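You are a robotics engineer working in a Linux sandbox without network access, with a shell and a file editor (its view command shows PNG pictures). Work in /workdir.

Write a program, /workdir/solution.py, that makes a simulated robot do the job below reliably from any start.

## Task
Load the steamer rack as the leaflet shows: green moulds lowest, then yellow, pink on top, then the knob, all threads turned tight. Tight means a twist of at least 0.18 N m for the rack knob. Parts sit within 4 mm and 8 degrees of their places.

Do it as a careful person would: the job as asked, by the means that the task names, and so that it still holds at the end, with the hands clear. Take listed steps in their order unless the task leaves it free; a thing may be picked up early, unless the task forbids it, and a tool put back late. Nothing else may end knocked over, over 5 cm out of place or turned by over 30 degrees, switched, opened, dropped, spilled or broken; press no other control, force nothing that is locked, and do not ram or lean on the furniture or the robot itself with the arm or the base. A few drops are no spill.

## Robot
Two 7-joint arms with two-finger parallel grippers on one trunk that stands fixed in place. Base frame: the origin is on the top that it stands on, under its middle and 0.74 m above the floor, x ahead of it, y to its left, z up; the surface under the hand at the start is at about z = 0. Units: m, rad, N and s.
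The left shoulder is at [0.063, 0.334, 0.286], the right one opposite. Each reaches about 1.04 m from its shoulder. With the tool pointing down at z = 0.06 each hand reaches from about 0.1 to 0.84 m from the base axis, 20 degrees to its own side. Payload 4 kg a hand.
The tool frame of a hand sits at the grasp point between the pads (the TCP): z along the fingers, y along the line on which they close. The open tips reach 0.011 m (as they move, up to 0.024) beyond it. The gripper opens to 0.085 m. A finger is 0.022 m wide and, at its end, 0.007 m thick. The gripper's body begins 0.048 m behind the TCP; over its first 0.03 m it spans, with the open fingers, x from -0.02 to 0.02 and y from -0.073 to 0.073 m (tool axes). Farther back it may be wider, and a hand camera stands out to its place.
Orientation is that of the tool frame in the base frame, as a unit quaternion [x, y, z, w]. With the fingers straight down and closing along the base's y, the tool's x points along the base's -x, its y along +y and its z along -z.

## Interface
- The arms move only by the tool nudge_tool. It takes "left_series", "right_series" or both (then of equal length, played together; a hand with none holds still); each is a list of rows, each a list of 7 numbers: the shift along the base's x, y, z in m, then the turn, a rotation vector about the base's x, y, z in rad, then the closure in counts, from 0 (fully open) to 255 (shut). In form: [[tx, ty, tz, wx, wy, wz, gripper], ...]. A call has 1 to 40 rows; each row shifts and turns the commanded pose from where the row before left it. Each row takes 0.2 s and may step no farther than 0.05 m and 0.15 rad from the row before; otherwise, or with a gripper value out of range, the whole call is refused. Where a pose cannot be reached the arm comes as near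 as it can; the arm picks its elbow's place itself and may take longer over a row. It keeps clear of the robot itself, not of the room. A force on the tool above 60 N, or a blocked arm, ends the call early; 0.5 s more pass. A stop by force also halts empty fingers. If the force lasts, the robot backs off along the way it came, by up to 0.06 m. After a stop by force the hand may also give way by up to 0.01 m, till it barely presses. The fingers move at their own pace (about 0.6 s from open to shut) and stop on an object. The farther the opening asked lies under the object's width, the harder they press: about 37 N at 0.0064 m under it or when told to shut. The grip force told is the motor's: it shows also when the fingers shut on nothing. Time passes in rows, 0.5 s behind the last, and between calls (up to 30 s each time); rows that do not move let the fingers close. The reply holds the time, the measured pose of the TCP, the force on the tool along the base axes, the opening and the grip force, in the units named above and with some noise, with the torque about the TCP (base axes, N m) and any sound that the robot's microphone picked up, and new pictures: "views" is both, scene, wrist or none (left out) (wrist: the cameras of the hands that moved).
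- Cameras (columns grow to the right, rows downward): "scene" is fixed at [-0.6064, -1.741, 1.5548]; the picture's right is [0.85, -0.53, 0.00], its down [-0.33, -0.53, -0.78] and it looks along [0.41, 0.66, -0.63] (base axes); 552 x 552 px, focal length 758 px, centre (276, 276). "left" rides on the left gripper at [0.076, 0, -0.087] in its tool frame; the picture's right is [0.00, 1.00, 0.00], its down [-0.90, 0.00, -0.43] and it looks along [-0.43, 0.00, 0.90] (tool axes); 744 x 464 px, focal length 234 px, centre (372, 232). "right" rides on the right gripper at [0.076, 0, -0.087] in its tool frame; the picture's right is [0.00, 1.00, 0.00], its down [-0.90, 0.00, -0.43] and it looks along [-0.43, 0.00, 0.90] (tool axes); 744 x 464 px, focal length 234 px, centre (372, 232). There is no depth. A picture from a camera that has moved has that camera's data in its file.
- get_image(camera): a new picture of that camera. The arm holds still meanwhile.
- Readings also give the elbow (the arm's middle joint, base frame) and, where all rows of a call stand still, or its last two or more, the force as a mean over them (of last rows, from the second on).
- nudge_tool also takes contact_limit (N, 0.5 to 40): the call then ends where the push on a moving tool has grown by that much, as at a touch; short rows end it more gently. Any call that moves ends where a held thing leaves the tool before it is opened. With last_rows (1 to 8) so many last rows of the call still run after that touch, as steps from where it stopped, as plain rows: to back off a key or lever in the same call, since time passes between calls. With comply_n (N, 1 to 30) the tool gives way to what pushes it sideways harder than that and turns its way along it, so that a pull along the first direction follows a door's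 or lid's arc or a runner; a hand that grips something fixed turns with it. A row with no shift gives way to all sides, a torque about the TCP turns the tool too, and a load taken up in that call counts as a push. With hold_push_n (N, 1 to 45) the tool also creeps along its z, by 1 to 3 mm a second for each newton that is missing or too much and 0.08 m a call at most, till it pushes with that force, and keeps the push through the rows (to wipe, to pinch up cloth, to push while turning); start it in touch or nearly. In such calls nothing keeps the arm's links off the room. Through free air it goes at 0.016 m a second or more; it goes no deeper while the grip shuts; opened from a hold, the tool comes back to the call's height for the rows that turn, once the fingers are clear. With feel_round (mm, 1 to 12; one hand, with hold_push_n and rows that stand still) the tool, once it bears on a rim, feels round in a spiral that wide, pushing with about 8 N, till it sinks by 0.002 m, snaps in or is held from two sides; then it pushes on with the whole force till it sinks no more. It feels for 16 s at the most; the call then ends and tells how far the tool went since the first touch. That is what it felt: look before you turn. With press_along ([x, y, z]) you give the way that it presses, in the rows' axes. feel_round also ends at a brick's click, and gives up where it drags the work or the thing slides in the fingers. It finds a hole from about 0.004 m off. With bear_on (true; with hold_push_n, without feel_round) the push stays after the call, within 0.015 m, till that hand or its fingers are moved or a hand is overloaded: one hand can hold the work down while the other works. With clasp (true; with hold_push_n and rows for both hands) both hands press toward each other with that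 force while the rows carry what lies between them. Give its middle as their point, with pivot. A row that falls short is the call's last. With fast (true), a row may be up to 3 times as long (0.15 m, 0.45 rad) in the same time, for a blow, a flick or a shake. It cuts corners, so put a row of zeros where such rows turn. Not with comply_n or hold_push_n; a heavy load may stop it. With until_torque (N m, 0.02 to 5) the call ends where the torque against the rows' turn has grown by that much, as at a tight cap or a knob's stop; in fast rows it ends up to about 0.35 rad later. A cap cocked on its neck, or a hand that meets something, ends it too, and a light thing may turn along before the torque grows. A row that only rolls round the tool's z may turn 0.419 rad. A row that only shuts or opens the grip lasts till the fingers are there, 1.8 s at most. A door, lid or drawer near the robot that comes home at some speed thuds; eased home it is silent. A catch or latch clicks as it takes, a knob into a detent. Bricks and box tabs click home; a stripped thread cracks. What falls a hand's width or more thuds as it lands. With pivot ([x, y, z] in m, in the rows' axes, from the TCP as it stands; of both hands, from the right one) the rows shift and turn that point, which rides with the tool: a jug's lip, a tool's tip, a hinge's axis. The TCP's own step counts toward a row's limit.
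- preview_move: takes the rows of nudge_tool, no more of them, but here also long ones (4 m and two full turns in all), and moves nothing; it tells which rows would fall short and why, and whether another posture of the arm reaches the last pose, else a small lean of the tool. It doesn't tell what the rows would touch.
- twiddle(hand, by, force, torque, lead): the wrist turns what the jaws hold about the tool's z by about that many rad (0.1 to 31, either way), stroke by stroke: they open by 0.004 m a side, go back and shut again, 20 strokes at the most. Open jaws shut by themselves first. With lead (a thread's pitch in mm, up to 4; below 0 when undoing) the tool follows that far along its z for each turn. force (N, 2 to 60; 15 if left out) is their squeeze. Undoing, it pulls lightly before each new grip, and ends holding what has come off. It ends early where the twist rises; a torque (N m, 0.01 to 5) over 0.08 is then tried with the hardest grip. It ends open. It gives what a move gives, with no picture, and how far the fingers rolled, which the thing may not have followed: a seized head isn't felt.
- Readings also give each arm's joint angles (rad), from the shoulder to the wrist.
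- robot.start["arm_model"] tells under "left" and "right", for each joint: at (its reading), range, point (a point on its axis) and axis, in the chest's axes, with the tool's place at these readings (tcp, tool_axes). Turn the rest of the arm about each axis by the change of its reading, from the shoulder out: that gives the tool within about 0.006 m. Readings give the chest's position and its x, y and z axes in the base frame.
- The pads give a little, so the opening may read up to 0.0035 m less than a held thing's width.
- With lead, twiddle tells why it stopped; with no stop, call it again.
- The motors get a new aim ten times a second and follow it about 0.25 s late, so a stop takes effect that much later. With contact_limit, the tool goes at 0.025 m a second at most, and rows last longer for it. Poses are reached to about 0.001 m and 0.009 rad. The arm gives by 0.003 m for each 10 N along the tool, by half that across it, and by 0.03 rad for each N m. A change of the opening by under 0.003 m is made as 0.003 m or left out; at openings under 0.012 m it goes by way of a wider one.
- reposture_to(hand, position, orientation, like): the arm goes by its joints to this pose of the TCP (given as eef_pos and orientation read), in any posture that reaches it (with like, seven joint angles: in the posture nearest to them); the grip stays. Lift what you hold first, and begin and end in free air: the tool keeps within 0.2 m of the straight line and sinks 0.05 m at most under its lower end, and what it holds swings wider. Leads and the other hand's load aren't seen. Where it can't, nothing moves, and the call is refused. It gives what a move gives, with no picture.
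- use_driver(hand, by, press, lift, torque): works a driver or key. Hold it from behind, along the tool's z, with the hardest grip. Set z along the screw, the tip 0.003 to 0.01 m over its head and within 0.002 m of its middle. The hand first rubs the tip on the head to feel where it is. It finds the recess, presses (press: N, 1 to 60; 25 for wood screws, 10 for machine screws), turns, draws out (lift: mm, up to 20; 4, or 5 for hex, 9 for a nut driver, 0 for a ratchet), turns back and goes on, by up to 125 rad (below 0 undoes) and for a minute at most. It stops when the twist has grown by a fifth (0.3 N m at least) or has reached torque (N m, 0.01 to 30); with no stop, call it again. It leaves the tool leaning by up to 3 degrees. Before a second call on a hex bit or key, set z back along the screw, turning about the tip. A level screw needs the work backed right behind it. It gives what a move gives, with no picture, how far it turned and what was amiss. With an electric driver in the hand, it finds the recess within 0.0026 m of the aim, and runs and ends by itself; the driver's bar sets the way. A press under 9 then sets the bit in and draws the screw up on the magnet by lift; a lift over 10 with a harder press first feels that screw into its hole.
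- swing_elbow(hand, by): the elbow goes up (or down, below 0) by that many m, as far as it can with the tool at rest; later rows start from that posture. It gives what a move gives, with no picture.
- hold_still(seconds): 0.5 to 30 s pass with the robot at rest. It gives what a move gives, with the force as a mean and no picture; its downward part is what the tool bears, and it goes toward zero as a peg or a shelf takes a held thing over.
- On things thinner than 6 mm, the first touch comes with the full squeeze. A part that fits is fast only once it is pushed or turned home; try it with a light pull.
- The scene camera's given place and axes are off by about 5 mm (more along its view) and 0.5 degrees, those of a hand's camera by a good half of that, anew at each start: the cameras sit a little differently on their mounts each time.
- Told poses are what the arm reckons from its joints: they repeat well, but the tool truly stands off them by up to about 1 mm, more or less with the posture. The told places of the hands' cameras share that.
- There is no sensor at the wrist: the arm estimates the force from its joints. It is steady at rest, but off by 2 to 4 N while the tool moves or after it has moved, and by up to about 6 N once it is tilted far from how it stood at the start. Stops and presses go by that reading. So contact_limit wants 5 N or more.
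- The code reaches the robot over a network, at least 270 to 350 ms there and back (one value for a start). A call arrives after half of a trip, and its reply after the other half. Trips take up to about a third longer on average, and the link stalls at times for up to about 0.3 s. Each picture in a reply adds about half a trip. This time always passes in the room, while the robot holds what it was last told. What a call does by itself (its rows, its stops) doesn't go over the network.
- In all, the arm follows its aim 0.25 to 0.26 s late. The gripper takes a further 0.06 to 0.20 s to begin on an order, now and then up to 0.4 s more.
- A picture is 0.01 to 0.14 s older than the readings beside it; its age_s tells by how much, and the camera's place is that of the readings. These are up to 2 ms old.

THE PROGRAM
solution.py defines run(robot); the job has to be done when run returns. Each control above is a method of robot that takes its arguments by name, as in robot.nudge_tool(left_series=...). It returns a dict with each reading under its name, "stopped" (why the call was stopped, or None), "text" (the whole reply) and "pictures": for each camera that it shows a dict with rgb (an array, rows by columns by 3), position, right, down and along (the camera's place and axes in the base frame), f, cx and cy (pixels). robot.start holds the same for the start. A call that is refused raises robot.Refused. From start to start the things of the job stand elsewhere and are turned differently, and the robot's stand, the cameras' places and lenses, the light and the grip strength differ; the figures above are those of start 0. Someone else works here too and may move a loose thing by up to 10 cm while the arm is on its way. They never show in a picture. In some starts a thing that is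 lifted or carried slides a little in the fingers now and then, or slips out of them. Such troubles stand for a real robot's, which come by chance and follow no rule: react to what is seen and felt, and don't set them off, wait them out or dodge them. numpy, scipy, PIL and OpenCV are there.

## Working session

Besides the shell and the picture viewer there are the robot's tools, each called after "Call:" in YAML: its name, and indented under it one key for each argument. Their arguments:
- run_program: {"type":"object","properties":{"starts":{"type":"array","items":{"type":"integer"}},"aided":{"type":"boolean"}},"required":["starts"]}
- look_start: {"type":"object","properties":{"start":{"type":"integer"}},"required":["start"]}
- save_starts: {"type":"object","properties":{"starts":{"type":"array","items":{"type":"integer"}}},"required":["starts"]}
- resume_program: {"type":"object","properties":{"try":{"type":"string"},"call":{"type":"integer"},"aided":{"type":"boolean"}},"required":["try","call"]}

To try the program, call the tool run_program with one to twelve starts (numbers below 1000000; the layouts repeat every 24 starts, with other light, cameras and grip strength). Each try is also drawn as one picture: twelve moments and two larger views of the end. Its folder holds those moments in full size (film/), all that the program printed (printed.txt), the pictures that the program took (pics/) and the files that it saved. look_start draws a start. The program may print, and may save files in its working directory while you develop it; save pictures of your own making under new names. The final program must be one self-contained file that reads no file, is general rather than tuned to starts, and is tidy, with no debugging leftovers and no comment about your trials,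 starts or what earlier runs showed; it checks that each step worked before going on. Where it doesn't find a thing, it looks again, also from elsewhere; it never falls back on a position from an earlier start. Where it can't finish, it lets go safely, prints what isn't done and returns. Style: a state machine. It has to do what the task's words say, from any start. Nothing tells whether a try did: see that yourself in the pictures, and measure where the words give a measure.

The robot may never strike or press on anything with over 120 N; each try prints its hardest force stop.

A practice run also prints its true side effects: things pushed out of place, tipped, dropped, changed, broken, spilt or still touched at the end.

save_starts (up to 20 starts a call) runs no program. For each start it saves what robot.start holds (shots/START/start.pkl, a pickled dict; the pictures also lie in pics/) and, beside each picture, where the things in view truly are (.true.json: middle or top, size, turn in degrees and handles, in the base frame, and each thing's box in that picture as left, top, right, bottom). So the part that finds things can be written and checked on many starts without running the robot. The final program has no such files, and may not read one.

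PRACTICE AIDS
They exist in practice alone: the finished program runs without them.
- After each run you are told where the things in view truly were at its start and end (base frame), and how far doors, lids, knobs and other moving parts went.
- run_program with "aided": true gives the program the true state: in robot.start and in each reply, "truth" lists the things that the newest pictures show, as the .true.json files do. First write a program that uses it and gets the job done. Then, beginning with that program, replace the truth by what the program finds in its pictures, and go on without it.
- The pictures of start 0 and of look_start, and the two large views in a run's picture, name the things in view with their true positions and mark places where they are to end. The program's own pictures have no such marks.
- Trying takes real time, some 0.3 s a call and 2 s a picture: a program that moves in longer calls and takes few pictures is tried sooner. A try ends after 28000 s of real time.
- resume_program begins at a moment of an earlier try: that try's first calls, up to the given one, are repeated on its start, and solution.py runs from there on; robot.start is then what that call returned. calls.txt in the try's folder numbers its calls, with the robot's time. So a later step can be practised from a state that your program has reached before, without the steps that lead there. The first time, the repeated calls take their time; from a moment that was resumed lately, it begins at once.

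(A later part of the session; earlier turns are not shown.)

```bash
cd /workdir; cat src/d_vision.py src/e_fit.py
```

```text
# ------------------------------------------------------------------------------------ pictures

class Shot:
    """A hand camera's picture, and which of its pixels the robot itself does not hide."""

    def __init__(self, arm, picture):
        self.arm = arm
        self.origin = np.array(picture["position"])
        self.frame = Rotation.from_matrix(np.column_stack([picture[k] for k in ("right", "down", "along")])).as_matrix()
        self.focal, self.centre = picture["f"], np.array([picture["cx"], picture["cy"]]) - 0.5
        self.rgb = cv2.GaussianBlur(np.asarray(picture["rgb"], np.float32), (0, 0), 0.7)
        self.clear = np.ones(self.rgb.shape[:2], np.uint8)
        self.hide(carried(finger_balls(arm.opening), arm.position, arm.axes))
        self.hide([(x, y, z, radius) for x, y, radius, bottom, top in (arm.column, arm.other.column, *Room.MAST)
                   for z in np.arange(bottom, min(top, self.origin[2]), radius / 2)])
        self.rgb *= 170 / np.percentile(self.rgb[self.clear > 0].max(-1), 70)

    def camera(self, mount=None):
        mount = self.arm.mount if mount is None else mount
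        return self.origin + self.frame @ mount[:3], self.frame @ Rotation.from_rotvec(mount[3:]).as_matrix()

    @property
    def eye(self):
        return self.camera()[0]

    def project(self, points, mount=None):
        eye, frame = self.camera(mount)
        rays = (points - eye) @ frame
        return self.centre + self.focal * rays[..., :2] / np.maximum(rays[..., 2:], 1e-3)

    def hide(self, balls):
        around = heading(np.arange(12) * TAU / 12)
        for ball in np.asarray(balls):
            ray = ball[:3] - self.eye
            if ray @ self.frame[:, 2] > 1.5 * ball[3]:
                across = np.linalg.svd(ray[None])[2][1:]
                rim = self.project(ball[:3] + 1.1 * ball[3] * around @ across)
                cv2.fillConvexPoly(self.clear, np.int32(np.clip(np.round(rim), -5000, 5000)), 0)

    def hide_part(self, part):
        """Leaves out what a part covers; one can still look through a plate's holes."""
        if part.kind != "plate":
            return self.hide(covering_balls(part))
        around, sheet = heading(np.arange(36) * TAU / 36), np.zeros_like(self.clear)
        for xy, radius, solid in [(part.xy, RADIUS["plate"], 1), *((xy, HOLE_RADIUS, 0) for xy in holes(part))]:
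            rim = self.project(np.column_stack([xy + radius * around, np.full(36, part.base + SHEET)]))
            cv2.fillConvexPoly(sheet, np.int32(np.clip(np.round(rim), -5000, 5000)), solid)
        self.clear[cv2.dilate(sheet, np.ones((3, 3), np.uint8)) > 0] = 0

    def read(self, pixels):
        """Colours at a 2-D array of pixel places, and whether they are in sight."""
        pixels = np.float32(np.clip(pixels, -5000, 5000))
        return (cv2.remap(self.rgb, pixels, None, cv2.INTER_LINEAR, borderMode=cv2.BORDER_REPLICATE),
                cv2.remap(self.clear, pixels, None, cv2.INTER_NEAREST) > 0)

    def colours(self, xy, z, radii):
        """The colours on level circles, by radius and by 36 bearings; NaN where hidden."""
        points = xy + np.multiply.outer(radii, heading(np.arange(36) * TAU / 36))
        rgb, seen = self.read(self.project(np.dstack([points, np.full(points.shape[:2], z)])))
        return np.where(seen[..., None], rgb, np.nan)


# -------------------------------------------------------------------------------- finding parts

ROUND_EDGES = {"plate": (0.007, (0.075,)), "foot": (0.0075, (0.069,)), "mould": (0.037, (0.025,)),
               "knob": (0.04, (0.0175,)), "spacer": (0.027, (0.011, 0.0056))}    # height and radii
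WIDEST_VIEW = 1.15                                   # tangent of the angle from straight down


def roundness(shot, z, radii):
    """A map of how much of these level circles shows as an edge, for each place of their middle."""
    pixel = (shot.eye[2] - z) / shot.focal
    steps = np.arange(-round(WIDEST_VIEW * shot.focal), round(WIDEST_VIEW * shot.focal) + 1) * pixel
    grid = np.dstack(np.meshgrid(shot.eye[0] + steps, shot.eye[1] + steps))
    rgb, seen = shot.read(shot.project(np.dstack([grid, np.full(grid.shape[:2], z)])))
    seen = np.float32(cv2.erode(np.uint8(seen), np.ones((3, 3), np.uint8)))
    dx, dy = (cv2.Sobel(rgb, cv2.CV_32F, *order) / 8 for order in ((1, 0), (0, 1)))
    xx, yy, xy = (np.einsum("ijk,ijk->ij", a, b) for a, b in ((dx, dx), (dy, dy), (dx, dy)))
    weight = seen / (xx + yy + 40)
    half = int(max(radii) / pixel) + 5
    offsets = np.dstack(np.meshgrid(*[np.arange(-half, half + 1)] * 2))
    rings = [np.exp(-0.5 * ((length(offsets) - radius / pixel) / 0.9) ** 2) for radius in radii]
    ring = sum(ring / ring.sum() for ring in rings) / len(rings)
    score = (cv2.filter2D((xx - yy) * weight, -1, ring * np.cos(2 * bearing(offsets)))
             + cv2.filter2D(2 * xy * weight, -1, ring * np.sin(2 * bearing(offsets))))
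    return grid, score / np.maximum(cv2.filter2D(seen, -1, ring, borderType=cv2.BORDER_CONSTANT), 0.75)


def colour_name(rgb):
    """The name of the colour that nearly all of these samples have, if there is one."""
    rgb = rgb[np.isfinite(rgb).all(-1)]
    if len(rgb) < 30:
        return ""
    hue, saturation, _ = cv2.cvtColor(np.float32(rgb[None]), cv2.COLOR_RGB2HSV)[0].T
    even = (saturation > 0.12) & (np.abs(saturation - np.median(saturation)) < 0.08)
    for name, middle, spread in (("green", 105, 38), ("yellow", 47, 19), ("pink", 345, 38)):
        if np.mean(even & (np.abs(wrap(hue - middle, 360)) < spread)) > 0.75:
            return name
    return ""


def hole_pattern(shot, xy, z):
    """How plainly three dark holes show round this place, and the bearing of one of them."""
    grey = shot.colours(xy, z, (0.036, 0.046, 0.056)).mean(-1)
    if np.isfinite(grey).mean() < 0.5:
        return 0.0, 0.0
    wave = np.nanmean((np.nanmean(grey) - grey) * np.exp(3j * np.arange(36) * TAU / 36))
    return abs(wave) / np.nanmean(grey), np.angle(wave) / 3


def identify(shot, kind, xy):
    """The part, if what lies inside a round edge at this place looks like one of its kind."""
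    z = ROUND_EDGES[kind][0]
    if kind == "mould":
        colour = colour_name(shot.colours(xy, z, (0.005, 0.011, 0.017)))
        return Part(kind, xy, TRAY_FLOOR, colour=colour) if colour else None
    if kind == "knob":
        fits = colour_name(shot.colours(xy, z, (0.004, 0.009, 0.014))) == "pink"
        return Part(kind, xy, TRAY_FLOOR / 2) if fits else None
    if kind == "spacer":
        bore, top = shot.colours(xy, z, (0.002, 0.0083)).mean(-1)
        return Part(kind, xy, TRAY_FLOOR / 2) if np.mean(top > 1.1 * bore.mean()) > 0.8 else None
    strength, yaw = hole_pattern(shot, xy, z)
    if kind == "plate":
        return Part(kind, xy, TRAY_FLOOR, yaw) if strength > 0.2 else None
    return Part(kind, xy) if strength < 0.15 else None


def detect(shot, least):
    """The parts on the table that a picture seems to show, each with its score, best first."""
    found = []
    for kind, (z, radii) in ROUND_EDGES.items():         # a part covers those of the kinds after it
        grid, score = roundness(shot, z, radii)
        peaks = (score > least) & (score >= cv2.dilate(score, np.ones((15, 15), np.uint8)))
        for value, xy in sorted(zip(score[peaks], grid[peaks]), key=lambda peak: -peak[0]):
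            covered = any(length(xy - part.xy) < RADIUS[part.kind] + RADIUS[kind] / 2
                          and known > min(value - 0.15, 0.55) for known, part in found)
            part = None if covered else identify(shot, kind, xy)
            if part:
                found.append((value, part))
    return sorted(found, key=lambda entry: -entry[0])


# ------------------------------------------------------------------------------ measuring parts

def circle(radius, z, count, brighter=0, at=(0.0, 0.0), far_only=False):
    """Rows for the points of a level circle: place, outward direction, brighter side, far_only.

    `brighter` is 1 for outside, -1 for inside and 0 if unknown.  A circle that is `far_only`
    shows as an edge only where it faces away from the camera."""
    outward = heading(np.arange(count) * TAU / count)
    return np.column_stack([at + radius * outward, np.tile(z, count), outward,
                            np.tile((0, brighter, far_only), (count, 1))])


def plate_openings():
    rows = []
    for angle in np.arange(3) * TAU / 3:
        rows.append(circle(HOLE_RADIUS, SHEET, 24, 1, HOLE_OFFSET * heading(angle)))
        rows += [circle(VENT_RADIUS, SHEET, 6, 1, out * heading(angle + TAU / 6 + by)) for out, by in VENTS]
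    return np.vstack(rows)


PLATE_OPENINGS = plate_openings()
RIMS = {"plate": circle(RADIUS["plate"], SHEET, 120, -1), "foot": circle(0.069, 0.0075, 120)}
CIRCLES = {"plate": np.vstack([RIMS["plate"][::2], circle(BORE_RADIUS, HEIGHT["plate"], 12), PLATE_OPENINGS]),
           "foot": RIMS["foot"], "mould": circle(0.025, 0.034, 60),
           "knob": np.vstack([circle(0.0161, 0.04, 60), circle(0.018, 0.038, 48, far_only=True)]),
           "spacer": np.vstack([circle(0.011, 0.0255, 36), circle(0.0056, 0.025, 24)])}


def placed(rows, state):
    """The points of these rows and their outward directions, for a state (x, y, base, yaw)."""
    spin = turn(2, state[3]).T
    return rows[:, :3] @ spin + state[:3], rows[:, 3:6] @ spin


def find_edges(shot, rows, state, window):
    """Looks across each point of a part's circles for the strongest edge within `window` pixels.

    Gives the rows that have one, its pixel, the way across it, and how many rows were in sight."""
    points, outward = placed(rows, state)
    pixels = shot.project(points)
    along = shot.project(points + 1e-4 * np.cross(UP, outward)) - pixels
    across = along[:, ::-1] * (-1, 1) / (length(along)[:, None] + 1e-12)
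    steps = np.arange(-window - 1, window + 1.01, 0.5)
    rgb, seen = shot.read(pixels[:, None] + steps[:, None] * across[:, None])
    slope = rgb[:, 2:] - rgb[:, :-2]
    strength = np.where(rows[:, 6:7] == 0, length(slope) / math.sqrt(3), rows[:, 6:7] * slope.mean(-1))
    best = (strength[:, 1:-1] * (1 - 0.5 * (steps[2:-2] / window) ** 2)).argmax(1) + 1
    before, peak, after = (strength[np.arange(len(rows)), best + k] for k in (-1, 0, 1))
    offset = steps[best + 1] + 0.25 * (before - after) / np.minimum(before - 2 * peak + after, -1e-6)
    rays = points - shot.eye
    in_sight = (seen.all(1) & (length(rays[:, :2]) < -WIDEST_VIEW * rays[:, 2])
                & ((rows[:, 7] == 0) | ((rays * outward).sum(1) > 0)))
    good = in_sight & (peak > 4) & (peak >= np.maximum(before, after))
    return rows[good], (pixels + offset[:, None] * across)[good], across[good], in_sight.sum()


def fit(shots, parts, windows=(5, 3, 2), height=False, mount=False, circles=CIRCLES):
    """Moves the parts to where their circles match the edges in the pictures.

    With `height` their heights are fitted too, and with `mount` the camera's place on the hand.
    Gives for each part the share of its points in sight that lie on an edge."""
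    arm = shots[0].arm
    free = np.array([1, 1, height, 1])
    for window in windows:
        states = np.array([(*part.xy, part.base, part.yaw) for part in parts])
        edges = [(shot, k, *find_edges(shot, circles[part.kind], states[k], window))
                 for shot in shots for k, part in enumerate(parts)]
        edges = [entry for entry in edges if entry[-1] > 10]

        def misses(change):
            moved = states + change[6:].reshape(-1, 4) * free
            camera = arm.mount + change[:6] if mount else None
            return [((shot.project(placed(rows, moved[k])[0], camera) - pixels) * across).sum(1)
                    for shot, k, rows, pixels, across, _ in edges]

        stiffness = np.r_[np.full(6, 30), np.ravel([(10, 10, 100, 1 if part.kind == "plate" else 1e5) for part in parts])]
        change = least_squares(lambda x: np.concatenate(misses(x) + [x * stiffness]), np.zeros(len(stiffness)),
                               loss="soft_l1", f_scale=window / 8, x_scale=1e-3, max_nfev=8).x
        left_over = misses(change)
        for part, state in zip(parts, states + change[6:].reshape(-1, 4) * free):
            part.xy, part.base, part.yaw = state[:2], state[2], state[3]
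        if mount:
            arm.mount = arm.mount + change[:6]
    matched, in_sight = np.zeros((2, len(parts)))
    for (_, k, *_, count), miss in zip(edges, left_over):
        matched[k] += np.sum(np.abs(miss) < 1.2)
        in_sight[k] += count
    return matched / np.maximum(in_sight, 24)


def contrast(shot, rows, state):
    """How much brighter it is outside a part's circles than inside, and how unlike; up to 2."""
    points, outward = placed(rows, state)
    rgb, seen = shot.read(shot.project(points[:, None] + np.array([[-0.002], [0.002]]) * outward[:, None]))
    step = (rgb[:, 1] - rgb[:, 0])[seen.all(1)]
    return np.sum(np.tanh(length(step) / 50) + np.tanh(step.mean(1) / 30)) / max(len(step), 20)


def sight_disc(shot, disc, within):
    """Finds a plate or the foot at its known height near its known place; gives it as seen, or None."""
    rim = RIMS[disc.kind][0]
    grid, score = roundness(shot, disc.base + rim[2], rim[:1])
    score[length(grid - disc.xy) > within] = 0
    if score.max() < (0.3 if within < 0.01 else 0.5):
        return None
    seen = replace(disc, xy=grid[np.unravel_index(score.argmax(), score.shape)])
    fit([shot], [seen], (3, 2), circles=RIMS)
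    if disc.kind == "foot":
        return seen if identify(shot, "foot", seen.xy) else None
    seen.yaw = max(disc.yaw + np.radians(np.arange(-60, 60, 1.5)),
                   key=lambda yaw: contrast(shot, PLATE_OPENINGS, (*seen.xy, seen.base, yaw)))
    return seen if fit([shot], [seen], (3, 2))[0] > 0.35 else None


def sight_rod(shot, xy):
    """The middle of the rod's tip near a place, and how plainly it shows (up to 1).

    From above it is an even disc, dark or bright, in a ring of another shade."""
    steps = np.arange(-0.003, 0.003, 0.0001)
    places = np.dstack(np.meshgrid(xy[0] + steps, xy[1] + steps, ROD_TOP)).reshape(-1, 1, 3)
    around = np.column_stack([heading(np.arange(24) * TAU / 24), np.zeros(24)])
    core, disc, ring = (shot.read(shot.project(places + radius * around))[0] for radius in (0.0015, 0.0028, 0.0044))
    score = (np.tanh(length(ring - disc) / 25) - np.tanh(length(disc - core) / 25)).mean(1)
    best = (score - (length(places[:, 0, :2] - xy) / 0.008) ** 2).argmax()
    return places[best, 0, :2], score[best]
```

```bash
cd /workdir; cat src/f_plan.py
```

```text
# ---------------------------------------------------------------------------- planning a transfer

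WIDTH = {"mould": 0.052, "plate": 0.0235, "spacer": 0.022, "knob": 0.037}        # where it is gripped
GRIP_DEPTH = {"mould": 0.011, "plate": 0.0145, "spacer": 0.011, "knob": 0.015}    # finger tips below its top
PLAY = 0.016                                         # the fingers open by this much more than the width
ANY_TILT = np.radians([10, 20, 30, 40, 50])
THREADING_TILT = np.radians([38])                    # the camera then looks down the bore, at the rod
RACK_TILTS = {"mould": ANY_TILT, "plate": THREADING_TILT, "spacer": THREADING_TILT, "knob": np.zeros(1)}
AZIMUTHS = np.radians(np.arange(-180, 180, 15))
HAND_MARGIN = 0.003
STROKE = 2.2                                         # how far the hand rolls at a time to turn the knob
LIFT = 0.07                                          # a carried part then clears all loose ones
OVER_ROD = ROD_TOP + 0.025


def posts_of(parts):
    """Upright cylinders (x, y, radius, bottom, top) that cover these parts."""
    posts = []
    for part in parts:
        if part.kind == "foot":
            posts.append((*part.xy, ROD_RADIUS, 0, ROD_TOP))
        elif part.kind == "plate":
            posts += [(*part.xy, HUB_RADIUS, 0, part.top), (*part.xy, RADIUS["plate"], -1, part.base - 0.005)]
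        else:
            posts.append((*part.xy, RADIUS[part.kind], 0, part.top))
    return posts


def holes(plate):
    return plate.xy + HOLE_OFFSET * heading(plate.yaw + np.arange(3) * TAU / 3)


def seated_mould(plate, xy, colour):
    return Part("mould", xy, plate.base + MOULD_SEAT - HEIGHT["mould"], colour=colour)


def grip_pose(part, azimuth, tilt):
    """The pose in which the pads bear on the top of this part's side."""
    azimuth, tilt = np.broadcast_arrays(azimuth, tilt)
    tip, depth = finger_reach(WIDTH[part.kind]), GRIP_DEPTH[part.kind]
    back = tip * np.sin(tilt) - np.minimum(2 / 3 * depth * np.tan(tilt), PAD_HALF_WIDTH * np.cos(tilt))
    z = part.top - depth + tip * np.cos(tilt) + PAD_HALF_WIDTH * np.sin(tilt)
    return np.concatenate([part.xy + back[..., None] * heading(azimuth), np.stack([z, azimuth, tilt], -1)], -1)


def grips(part, azimuths, tilts):
    return grip_pose(part, *np.meshgrid(azimuths, tilts)).reshape(-1, 5)


def sighting_pose(xy, pose):
    """This pose, moved sideways till the camera is straight above a place."""
    return np.r_[xy - (tool_axes(pose) @ CAMERA)[:2], pose[2:]]


def look_pose(part, grip):
    """Where the hand stops to look at a part before it takes it in this grip."""
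    return sighting_pose(part.xy, raised(grip, 0.05))


def way_out(goal, place):
    """The pose above a place in which the finger tips are clear again."""
    return raised(place, max((OVER_ROD if goal.racked else 0) - goal.top + GRIP_DEPTH[goal.kind], 0.06))


def covering_balls(part):
    if part.kind == "plate":
        balls = np.column_stack([0.066 * heading(np.arange(16) * TAU / 16), np.tile((0.01, 0.014), (16, 1))])
    else:
        balls = np.array([(0, 0, HEIGHT[part.kind] / 2, math.hypot(RADIUS[part.kind], HEIGHT[part.kind] / 2))])
    return balls + (*part.xy, part.base, 0)


def load_balls(part, grip):
    """Balls in the tool frame that cover the part when it is held in this grip."""
    balls = covering_balls(part)
    balls[:, :3] = (balls[:, :3] - grip[:3]) @ tool_axes(grip)
    return balls


@dataclass
class Transfer:
    """How one arm takes a part to its goal.  The poses are those of the hand."""
    arm: Arm
    part: Part
    goal: Part
    pick: np.ndarray
    carry: np.ndarray                                # from above the pick to above the place
    place: np.ndarray

    @property
    def threaded(self):
        """Whether the part goes over the rod."""
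        return self.goal.racked and self.goal.kind != "mould"

    @property
    def screwed(self):
        return self.goal.racked and self.goal.kind == "knob"

    def taking(self):
        """The leg from the look at the part till it is lifted."""
        look = look_pose(self.part, self.pick)
        return resample([look, raised(self.pick, look[2] - self.pick[2]), self.pick, self.carry[0]], 0.035, 0.15)

    def placing(self):
        """The leg from above the place till the hand is clear again."""
        hover, place = self.carry[-1], self.place
        corners = [hover, place]
        if self.screwed:
            corners = [hover, sighting_pose(self.goal.xy, hover), hover, place, turned(place, -STROKE), place]
        return resample(corners + [way_out(self.goal, place)], 0.035, 0.2)

    def legs(self):
        return [self.taking(), *legs_of(self.carry), self.placing()]


def carry_paths(arm, part, goal, pick, place, posts):
    """Paths with room for hand and part from above the pick to above the place, the lowest first."""
    low = OVER_ROD if goal.racked and goal.kind != "mould" else max(LIFT, goal.top + 0.027)
    load = [load_balls(part, pick)]
    for top, ramp in ((low, 4 / 9), (max(low, OVER_ROD), 1 / 3), (max(low, OVER_ROD), 0)):
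        for course in COURSES:
            path = arm.path(raised(pick, LIFT - part.base), raised(place, top - goal.base),
                            top + pick[2] - part.base, ramp, course)
            if (arm.hand_gap(resample(path, 0.012, 0.1), WIDTH[part.kind], posts, load).min() >= 2 * HAND_MARGIN
                    and arm.standing_ease(resample(path, 0.04, 0.2), posts).min() >= 0):
                yield path


def grip_ease(arm, part, poses, posts):
    """How freely hand and arm can come down to each of these grips of a part."""
    descent = poses + np.linspace(0, 0.09, 7)[:, None, None] * (0, 0, 1, 0, 0)
    gap = np.minimum(arm.hand_gap(descent, WIDTH[part.kind] + PLAY, posts).min(0),
                     arm.hand_gap(poses, WIDTH[part.kind], posts))
    ease = (gap - HAND_MARGIN) / 0.008
    roomy = ease >= 0
    if roomy.any():
        ease[roomy] = np.minimum(ease[roomy], arm.standing_ease(poses[roomy], posts))
    return ease


def mishaps(arm, poses):
    """How often a grip much like each of these has not worked."""
    return sum((length(poses[:, :3] - grip[:3]) < 0.02) & (np.abs(wrap(poses[:, 3] - grip[3])) < 0.5) for grip in arm.shunned)


def grip_pairs(arm, part, goal, posts):
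    """Pairs of a pick and a place that each have room, with a first guess at their cost."""
    tilts = RACK_TILTS[part.kind] if goal.racked else ANY_TILT
    keyed = part.kind == "plate"                     # the other parts may be turned at will
    picks, places = grips(part, AZIMUTHS, tilts), grips(goal, AZIMUTHS + (goal.yaw - part.yaw) * keyed, tilts)
    pick_ease, place_ease = grip_ease(arm, part, picks, posts), grip_ease(arm, goal, places, posts)
    looks = np.array([look_pose(part, pick) for pick in picks])
    pick_ease = np.minimum(pick_ease, arm.standing_ease(looks, posts))
    pick_ease[arm.hand_gap(looks, WIDTH[part.kind] + PLAY, posts) < ARM_MARGIN] = -1
    pick_cost, place_cost = strain(pick_ease) + mishaps(arm, picks), strain(place_ease) + mishaps(arm, places)
    swing = arm.bearing_change(part.xy, goal.xy)
    pairs = []
    for i in np.flatnonzero(pick_ease >= 0):
        wound = wrap(arm.q[6] + arm.winding(picks[i, 3] - arm.pose[3] - arm.bearing_change(arm.pose, part.xy)))
        for j in np.flatnonzero((place_ease >= 0) & (places[:, 4] == picks[i, 4])):
            twist = wrap(places[j, 3] - picks[i, 3] - swing)
            if keyed and abs(wrap(part.yaw + swing + twist - goal.yaw, TAU / 3)) > 0.01:
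                continue
            for extra in (twist, twist - math.copysign(TAU, twist)):
                roll = wound + arm.winding(extra)
                rolls = [wound, roll] + [roll + arm.winding(-STROKE)] * (goal.kind == "knob" and goal.racked)
                cost = 0.05 * abs(extra) + 0.3 * picks[i, 4] + pick_cost[i] + place_cost[j]
                guess = cost + 0.05 * abs(wound - arm.q[6]) + 0.4 * max(np.abs(rolls).max() - 2.3, 0)
                place = np.r_[places[j, :3], picks[i, 3] + swing + extra, places[j, 4]]
                pairs.append((guess, cost, (i, (goal, j)), goal, picks[i], place))
    return pairs


def transfer_aims(arm, part, goals, posts, patience):
    """Aims from which this arm can take the part to one of the goals, the likeliest first.

    Grips that have been tried become less likely; `patience` is the number of tries."""
    pairs, tried = [pair for goal in goals for pair in grip_pairs(arm, part, goal, posts)], Counter()
    for _ in range(min(patience, len(pairs))):
        index = min(range(len(pairs)), key=lambda k: pairs[k][0] + 0.06 * sum(tried[end] for end in pairs[k][2]))
        _, cost, ends, goal, pick, place = pairs.pop(index)
        tried.update(ends)
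        for carry in islice(carry_paths(arm, part, goal, pick, place, posts), 2):
            transfer = Transfer(arm, part, goal, pick, carry, place)
            aim = arm.aim_at(look_pose(part, pick), transfer.legs(), cost, posts, transfer)
            if aim:
                yield aim
                break


def handiest_yaw(arm, foot, posts):
    """The turn of the plates in which this arm gets at all holes best; as drawn, if that will do."""
    def merit(yaw):
        plate = Part("plate", foot.xy, COLLAR_TOP, yaw)
        moulds = [seated_mould(plate, xy, "") for xy in holes(plate)]
        return min(AMPLE, *(grip_ease(arm, mould, grips(mould, AZIMUTHS, ANY_TILT), posts).max()
                            for mould in moulds)) - 0.3 * abs(yaw)
    return max(np.radians([0, 20, -20, 40, -40, 60]), key=merit)
```

```bash
cd /workdir; wc -c src/g_job.py; head -c 29000 src/g_job.py
```

```text
23226 src/g_job.py
# -------------------------------------------------------------------------------------- the job

STEPS = (["plate"] + ["green mould"] * 3 + ["spacer", "plate"] + ["yellow mould"] * 3
         + ["spacer", "plate"] + ["pink mould"] * 3 + ["knob"])
SURVEY_VIEWS = (("right", (0.33, -0.04, 0.36), 0), ("right", (0.3, -0.16, 0.36), -90), ("right", (0.3, -0.45, 0.36), 180),
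                ("left", (0.38, 0.22, 0.33), 0), ("left", (0.32, -0.05, 0.36), 90), ("left", (0.33, 0.25, 0.36), 180))
MORE_VIEWS = (("right", (0.1, -0.6, 0.36), 90), ("right", (-0.12, -0.17, 0.36), -60), ("right", (-0.18, -0.4, 0.36), 0),
              ("left", (0.2, 0.2, 0.36), -90), ("left", (0.45, 0.3, 0.33), -90), ("right", (0.42, -0.2, 0.36), 90))
ANYWHERE = [(0.3, 0, 1.0, 0, ROD_TOP + 0.005)]      # a post for a rod that has not been seen yet
STRAYING = 0.14                                      # how far a part is taken to get by itself
TOUCH = 8                                            # N; ends a move that meets something
SQUEEZE = {"mould": 0.004, "plate": 0.012, "spacer": 0.012, "knob": 0.012}     # opening asked under the width
PITCH, THREAD_TURNS = 0.0015, 6
PUSH = 14                                            # N, on the knob while it is tightened
TIGHT = 0.45                                         # N m; the 0.18 asked for, with room for the reading's error
MOST_SETBACKS = 8                                    # for any one step
MOST_RELAYS = 3


def best_sighted(sightings, wanted):
    """The wanted parts, as far as they were sighted, each where it was seen most and best."""
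    groups = []
    for score, part in sorted(sightings, key=lambda entry: -entry[0]):
        group = next((g for g in groups if g[1].name == part.name and length(g[1].xy - part.xy) < 0.02), None)
        if group:
            group[0] += score - 0.4
        else:
            groups.append([score - 0.4, part])
    parts = []
    for weight, part in sorted(groups, key=lambda group: -group[0]):
        if (weight > 0.22 and sum(other.name == part.name for other in parts) < wanted.count(part.name)
                and not any(overlap(part, other) for other in parts)):
            parts.append(part)
    return parts


def overlap(part, other):
    return length(part.xy - other.xy) < 0.8 * (RADIUS[part.kind] + RADIUS[other.kind])


def same(part, other):
    return part.name == other.name and length(part.xy - other.xy) < 0.01


class Job:
    """The state machine: each state does its work and gives the next state, or None at the end."""

    def __init__(self, robot):
        self.robot, self.room, readings = robot, Room(), dict(robot.start)
        self.arms = {side: Arm(robot, side, readings, self.room) for side in ("left", "right")}
        self.arms["left"].other, self.arms["right"].other = self.arms["right"], self.arms["left"]
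        self.foot = None
        self.loose, self.rack = [], []               # parts on the table, and those on the rack
        self.vacant = []                             # parts as they stood before they were taken
        self.rack_in_doubt = False
        self.way = self.transfer = None
        self.hold = None                             # the held part's underside, in the tool frame
        self.turns = None                            # of the knob, while it is being screwed on
        self.views_taken, self.setbacks, self.relays = Counter(), Counter(), Counter()

    def run(self):
        state = self.survey
        while state:
            try:
                state = state()
            except Trouble as trouble:
                print(f"{state.__name__}: {trouble}")
                self.setbacks[len(self.rack)] += 1
                state = self.recover if self.setbacks[len(self.rack)] <= MOST_SETBACKS else self.give_up

    # -- what is known of the table

    def posts(self, without=None):
        if self.foot is None:
            return ANYWHERE
        return posts_of([part for part in (self.foot, *self.rack, *self.loose) if part is not without])

    def missing(self):
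        return list(Counter(STEPS[len(self.rack):]) - Counter(part.name for part in self.loose))

    @property
    def top_plate(self):
        return next((part for part in self.rack[::-1] if part.kind == "plate"), None)

    def look_from(self, side, eye, azimuth):
        """A picture from about there, or else from as far as the arm has come."""
        arm = self.arms[side]
        self.views_taken[side, eye, azimuth] += 1
        try:
            arm.other.park(self.posts())
            arm.stand_over(np.array(eye), math.radians(azimuth), self.posts())
        except Trouble as trouble:
            print(f"looking round: {trouble}")
        return arm.shot()

    def notice(self, shot):
        """Takes note of parts that a picture shows in a new place; tells whether there are any."""
        for part in self.rack:
            shot.hide(covering_balls(part))
        known = self.loose + ([] if self.rack else [self.foot])
        found = detect(shot, 0.5)
        unseen = [part for part in known if not any(same(part, seen) for _, seen in found)]
        changed = False
        for score, seen in found:
            if (score < 0.6 or any(overlap(part, seen) and (part not in unseen or same(part, seen)) for part in known)
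                    or fit([shot], [seen])[0] < 0.5):
                continue
            former = [part for part in unseen if part.name == seen.name and length(part.xy - seen.xy) < STRAYING]
            seen.views = [shot]
            if seen.name in self.missing():
                self.loose.append(seen)
            elif former:
                part = min(former, key=lambda part: length(part.xy - shot.eye[:2]))
                part.xy, part.yaw, part.views = seen.xy, seen.yaw, seen.views
                unseen.remove(part)
            else:
                continue
            changed = True
        return changed

    def sight_rack(self, shot, within):
        """Measures the uppermost plate, which turns freely, or the bare foot; tells whether it was seen."""
        disc = self.top_plate or self.foot
        seen = sight_disc(shot, disc, within)
        self.rack_in_doubt = seen is None
        if seen:
            stack = [self.foot, *self.rack]
            tier, spin = stack.index(disc), turn(2, seen.yaw - disc.yaw)[:2, :2]
            for part in stack[tier + 1:]:
                part.xy = seen.xy + spin @ (part.xy - disc.xy)
            if length(seen.xy - self.foot.xy) > 0.003:
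                for part in stack[:tier]:
                    part.xy = part.xy + seen.xy - disc.xy
            disc.xy, disc.yaw = seen.xy, seen.yaw
        return not self.rack_in_doubt

    # -- states: finding the parts

    def survey(self):
        """Looks over the whole table, and finds from that how the cameras truly sit on the hands."""
        first = Shot(self.arms["left"], self.robot.start["pictures"]["left"])
        self.room.fit_round([part for _, part in detect(first, 0.5) if part.kind == "plate"])
        sightings, overview = [], []
        for count, view in enumerate(SURVEY_VIEWS + MORE_VIEWS, 1):
            overview.append(self.look_from(*view))
            sightings += detect(overview[-1], 0.5)
            parts = best_sighted(sightings, STEPS + ["foot"])
            self.room.fit_round(parts)
            if count >= len(SURVEY_VIEWS) and len(parts) > len(STEPS):
                break
        if not {"foot", "plate", "mould"} <= {part.kind for part in parts}:
            raise Trouble("the rack's foot and the trays were not all found")
        for side in ("right", "left"):
            views = [shot for shot in overview if shot.arm.side == side]
            marks = [part for part in parts if part.kind in ("plate", "foot") or (part.kind, side) == ("mould", "right")]
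            fit(views, marks, (8, 5, 3, 2), mount=True)
            for part in parts:
                part.views = part.views + views
                if part.kind in ("spacer", "knob"):
                    fit(views, [part], (6, 3, 2))
        self.foot = next(part for part in parts if part.kind == "foot")
        self.loose = [part for part in parts if part is not self.foot]
        return self.search

    def search(self):
        """Looks again, view by view, till the rack and all that it still needs have been seen."""
        near = self.transfer.arm.position[:2] if self.transfer else self.foot.xy
        views = sorted(SURVEY_VIEWS + MORE_VIEWS, key=lambda view: 0.15 * self.views_taken[view] + length(view[1][:2] - near))
        if self.transfer:
            views.insert(0, None)                    # from where the hand is
        while self.rack_in_doubt or self.missing():
            if not views:
                print("not found:", ", ".join(self.missing()) or "the rack")
                return self.give_up
            view = views.pop(0)
            shot = self.look_from(*view) if view else self.transfer.arm.shot()
            if self.rack_in_doubt:
                self.sight_rack(shot, STRAYING)
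            self.notice(shot)
        return self.choose

    # -- states: planning

    def goals(self):
        """The places on the rack that the next part may go to."""
        name, xy, plate = STEPS[len(self.rack)], self.foot.xy, self.top_plate
        if name == "plate" and plate:
            return [Part(name, xy, plate.base + TIER, plate.yaw)]
        if name == "plate":
            return [Part(name, xy, COLLAR_TOP, handiest_yaw(self.arms["right"], self.foot, self.posts()))]
        if name in ("spacer", "knob"):
            return [Part(name, xy, plate.top)]
        return [seated_mould(plate, hole, name.split()[0]) for hole in holes(plate)
                if not any(part.name == name and length(part.xy - hole) < 0.02 for part in self.rack)]

    def direct(self, arms, parts, goals, patience):
        """A way to a transfer to one of the goals, for the first of these arms and parts that has one."""
        ways = (arm.way_to(islice(transfer_aims(arm, part, goals, self.posts(part), patience), 8), self.posts(), 2 * patience)
                for arm in arms for part in parts)
        return next(filter(None, ways), None)

    def stops(self, part):
        """The part as it would stand in places left by others, or close by on the bare table."""
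        vacated = [replace(part, xy=spot.xy, base=spot.base, views=[]) for spot in self.vacant
                   if RADIUS[spot.kind] >= RADIUS[part.kind]]
        close_by = [replace(part, xy=xy, base=0.0, views=[]) for xy in part.xy + 0.08 * heading(np.arange(12) * TAU / 12)
                    if 0.03 < xy[0] < self.room.shelf_front - 0.125 - RADIUS[part.kind]]
        for stops in (vacated, close_by):
            free = [stop for stop in stops if all(length(stop.xy - other.xy) > RADIUS[stop.kind] + RADIUS[other.kind] + 0.005
                                                  for other in (self.foot, *self.loose))]
            yield from sorted(free, key=lambda stop: length(stop.xy - (0.33, -0.2 if part.kind == "mould" else 0.1)))[:4]

    def relay(self, arms, parts, goals):
        """A way to a transfer to a stop, from which the part can then be taken to a goal."""
        self.relays[len(self.rack)] += 1
        for part in parts if self.relays[len(self.rack)] <= MOST_RELAYS else ():
            for stop in self.stops(part):
                onward = (aim for arm in arms for aim in transfer_aims(arm, stop, goals, self.posts(part), 15))
                way = any(onward) and self.direct(arms, [part], [stop], 25)
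                if way:
                    return way
        return None

    def choose(self):
        """Picks the next part, the arm for it and its way."""
        if len(self.rack) == len(STEPS):
            return self.finish
        name = STEPS[len(self.rack)]
        arms = [self.arms[side] for side in (("right", "left") if "mould" in name else ("left", "right"))]
        first = arms[0].kin.shoulder[:2] if "mould" in name else self.foot.xy
        parts = sorted((part for part in self.loose if part.name == name), key=lambda part: length(part.xy - first))
        arms[1].park(self.posts())
        goals = self.goals()
        self.way = self.direct(arms[:1], parts, goals, 20)
        if self.way is None:
            arms[0].park(self.posts())
            self.way = (self.direct(arms[1:], parts, goals, 20) or self.relay(arms, parts, goals)
                        or self.direct(arms, parts, goals, 100))
        if self.way is None:
            print(f"No way was found to bring a {name} to the rack.")
            return self.give_up
        self.transfer = self.way.aim.purpose
        return self.approach

    # -- states: one transfer

    def approach(self):
        """Brings the camera over the part and measures it."""
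        move = self.transfer
        arm, part = move.arm, move.part
        arm.set_opening(WIDTH[part.kind] + PLAY)
        arm.go(self.way.legs, self.posts(), ahead=move.legs())
        shot = arm.shot()
        if self.notice(shot):
            return self.choose
        seen = replace(part)
        if fit([shot], [seen], (9, 5, 3, 2), height=True)[0] < 0.4 or not same(part, seen):
            self.loose.remove(part)
            arm.shunned.append(move.pick)
            raise Trouble(f"the {part.name} is not where it was")
        fit([shot] + [view for view in part.views if view.arm is arm], [seen], (3, 2), height=True)
        seen.base = np.clip(seen.base, 0, TRAY_FLOOR)
        fit([shot], [seen], (3, 2))
        part.xy, part.base, part.yaw = seen.xy, seen.base, seen.yaw
        move.pick = grip_pose(part, *move.pick[3:])
        return self.grasp

    def grasp(self):
        move = self.transfer
        arm, part = move.arm, move.part
        self.loose.remove(part)
        arm.move(raised(move.pick, arm.pose[2] - move.pick[2]), raised(move.pick, 0.025))
        if arm.glide(move.pick, contact_limit=TOUCH):
            arm.shunned.append(move.pick)
            raise Trouble(f"the fingers met something on their way down to the {part.name}")
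        arm.set_opening(WIDTH[part.kind] - SQUEEZE[part.kind])
        self.hold = (np.r_[part.xy, part.base] - arm.position) @ arm.axes
        self.vacant.append(part)
        self.check_grip()
        return self.carry

    def check_grip(self):
        arm, part = self.transfer.arm, self.transfer.part
        if not arm.holds(WIDTH[part.kind]):
            raise Trouble(f"the {part.name} is not in the fingers")

    def held(self):
        """The part in the fingers, as it stands now."""
        move = self.transfer
        place = move.arm.position + move.arm.axes @ self.hold
        return replace(move.part, xy=place[:2], base=place[2], yaw=move.part.yaw + wrap(move.arm.pose[3] - move.pick[3]))

    def pose_for(self, base):
        """The pose that brings the held part to this height over its goal."""
        move, held = self.transfer, self.held()
        return move.arm.pose + np.r_[move.goal.xy - held.xy, base - held.base, 0, 0]

    def carry(self):
        move = self.transfer
        move.arm.move(raised(move.pick, 0.01), step=0.006)
        move.arm.move(move.carry[0])
        move.arm.go(legs_of(move.carry), self.posts(), ahead=[move.placing()])
        self.check_grip()
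        return self.align

    def align(self):
        """Measures the part in the fingers, and its goal, with the same camera."""
        move = self.transfer
        arm, goal = move.arm, move.goal
        if move.screwed:
            arm.move(sighting_pose(goal.xy, arm.pose))
        shot, held = arm.shot(), self.held()
        match = fit([shot], [held], (9, 5, 3, 2), height=held.kind in ("plate", "knob"))[0]
        if match > 0.3 and (held.kind != "knob" or length(held.xy - self.held().xy) > 0.0015):
            self.hold = (np.r_[held.xy, held.base] - arm.position) @ arm.axes
        if move.threaded:
            rod, plainness = sight_rod(shot, self.foot.xy)
            shot.hide_part(held)
            rim = fit([shot], [replace(self.top_plate or self.foot, xy=rod)], (3, 2), circles=RIMS)[0]
            self.rack_in_doubt = plainness + rim < 0.95
            goal.xy = self.foot.xy = rod
        elif goal.racked:
            shot.hide_part(held)
            self.sight_rack(shot, 0.006)
            goal.xy = min(holes(self.top_plate), key=lambda hole: length(hole - goal.xy))
        if self.rack_in_doubt:
            arm.shunned.append(move.place)
            raise Trouble("the rack is not where it was")
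        arm.move(self.pose_for(self.held().base))
        return self.seat

    def seat(self):
        """Lowers the part by feel, over the rod or into its hole."""
        move = self.transfer
        arm, goal = move.arm, move.goal
        stopped = move.threaded and arm.glide(self.pose_for(ROD_TOP + 0.006), contact_limit=TOUCH)
        stopped = stopped or arm.glide(self.pose_for(goal.base - 0.001), contact_limit=TOUCH)
        self.check_grip()
        if self.held().base > (ROD_TOP - 0.002 if move.screwed else goal.base + 0.009):
            arm.shunned.append(move.place)
            self.rack_in_doubt = True
            raise Trouble(f"the {goal.name} did not go down to its place: {stopped}")
        move.place, self.turns = arm.pose, 0.0 if move.screwed else None
        return self.screw if move.screwed else self.release

    def release(self):
        move = self.transfer
        move.arm.set_opening(WIDTH[move.part.kind] + PLAY)
        self.hold = self.turns = None
        (self.rack if move.goal.racked else self.loose).append(move.goal)
        move.arm.move(way_out(move.goal, move.arm.pose))
        return self.check if move.goal.racked else self.choose

    def shows_in_place(self, shot, part):
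        if not self.sight_rack(shot, 0.006):
            return False
        if part.kind == "mould":
            return colour_name(shot.colours(part.xy, part.top, (0.005, 0.011, 0.017))) == part.colour
        return part.kind != "knob" or fit([shot], [replace(part)], (5, 3, 2))[0] > 0.4

    def check(self):
        """Looks whether the part stays in its place on the rack; if in doubt, also from other sides."""
        arm, goal = self.transfer.arm, self.transfer.goal
        for by in (0, 1.0, -2.0):
            if by:
                arm.stand_over(np.r_[goal.xy, 0.35], arm.pose[3] + by, self.posts())
            if self.shows_in_place(arm.shot(), goal):
                return self.choose
        self.rack.remove(goal)
        raise Trouble(f"the {goal.name} is not seen in its place")

    # -- states: the knob

    def regrip(self, roll, stroke):
        """Takes the knob afresh, with the hand at this roll from where it set it on, and room for a stroke."""
        arm, place = self.transfer.arm, self.transfer.place
        arm.set_opening(WIDTH["knob"] + PLAY)
        arm.aim = arm.position, arm.axes
        place = raised(place, -PITCH * min(self.turns, THREAD_TURNS))
        start, end = turned(place, wrap(arm.pose[3] - place[3])), turned(place, roll)
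        arm.move(start)
        arm.go(legs_between([start, end]), self.posts(), ahead=legs_between([end, turned(end, stroke)]))
        arm.set_opening(WIDTH["knob"] - SQUEEZE["knob"])
        self.check_grip()

    def twist(self, by, **options):
        """Rolls the hand with the knob; tells whether the twist has stopped it."""
        arm = self.transfer.arm
        start = arm.pose
        stopped = arm.glide(turned(start, by), **options)
        self.turns += wrap(start[3] - arm.pose[3]) / TAU
        return "torque" in (stopped or "")

    def screw(self):
        """Runs the knob down its thread, stroke by stroke, till it is nearly home."""
        while self.turns < THREAD_TURNS - 0.2:
            self.regrip(0, -STROKE)
            if self.twist(-min(STROKE, TAU * (THREAD_TURNS - 0.1 - self.turns)), until_torque=TIGHT + 0.1):
                break
        return self.tighten

    def pressed_tight(self):
        """A slow stroke, pressing on the knob so that the rack's foot does not spin along."""
        arm = self.transfer.arm
        self.regrip(-0.5, -0.45)
        tight = self.twist(-0.45, swing=0.018, hold_push_n=PUSH, until_torque=TIGHT)
        arm.set_opening(WIDTH["knob"] + PLAY)
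        if not tight:                                # the push has left the commanded pose lower
            arm.glide(raised(arm.pose, 0.0005 * PUSH))
        return tight

    def tighten(self):
        """The knob is tight once the twist has stopped two strokes running."""
        if self.turns > THREAD_TURNS + 2:
            print("The knob turns without getting tight.")
            return self.unscrew
        if not (self.pressed_tight() and self.pressed_tight()):
            return self.screw
        if self.turns < THREAD_TURNS - 2:
            print("The knob jams before it is down.")
            return self.unscrew
        return self.release

    def unscrew(self):
        """Takes a knob that has not run true off its thread again."""
        while self.turns > -1:
            self.regrip(-STROKE, STROKE)
            self.twist(STROKE)
        self.turns = None
        raise Trouble("the knob has to be set on afresh")

    def finish(self):
        print("The rack is loaded and its knob is tight.")
        self.retire()

    def retire(self):
        for arm in self.arms.values():
            try:
                arm.park(self.posts())
            except Trouble as trouble:
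                print(f"parking: {trouble}")

    # -- states: after a setback

    def recover(self):
        """Sets down what is still held where it came from, and gets the hand clear."""
        if self.turns is not None:
            return self.screw
        if self.holding():
            self.put_back()
        self.let_go()
        return self.search if self.foot else self.survey

    def holding(self):
        return self.hold is not None and self.transfer.arm.holds(WIDTH[self.transfer.part.kind])

    def put_back(self):
        move = self.transfer
        arm, part = move.arm, move.part
        way = move.carry[length(move.carry[:, :2] - arm.pose[:2]).argmin()::-1].copy()
        way[:, 3] += arm.pose[3] - way[0, 3] - wrap(arm.pose[3] - way[0, 3])
        arm.go(legs_of([arm.pose, raised(arm.pose, max(way[0, 2] - arm.pose[2], 0)), *way]), self.posts())
        move.goal = part
        arm.move(self.pose_for(self.held().base))
        arm.glide(self.pose_for(part.base - 0.001), contact_limit=TOUCH)
        self.loose.append(part)

    def let_go(self):
        if self.transfer:
            self.transfer.arm.set_opening(WIDTH[self.transfer.part.kind] + PLAY)
            self.hold = None
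            self.transfer.arm.rise(self.posts())

    def give_up(self):
        """Lowers what is held till it rests on something, lets go, and gets the hands clear."""
        print("Not done:", ", ".join(STEPS[len(self.rack):]))
        try:
            if self.holding() and self.turns is None:
                arm = self.transfer.arm
                arm.glide(raised(arm.pose, -self.held().base), contact_limit=TOUCH)
            self.let_go()
        except Trouble as trouble:
            print(f"letting go: {trouble}")
        self.retire()


def run(robot):
    Job(robot).run()
```

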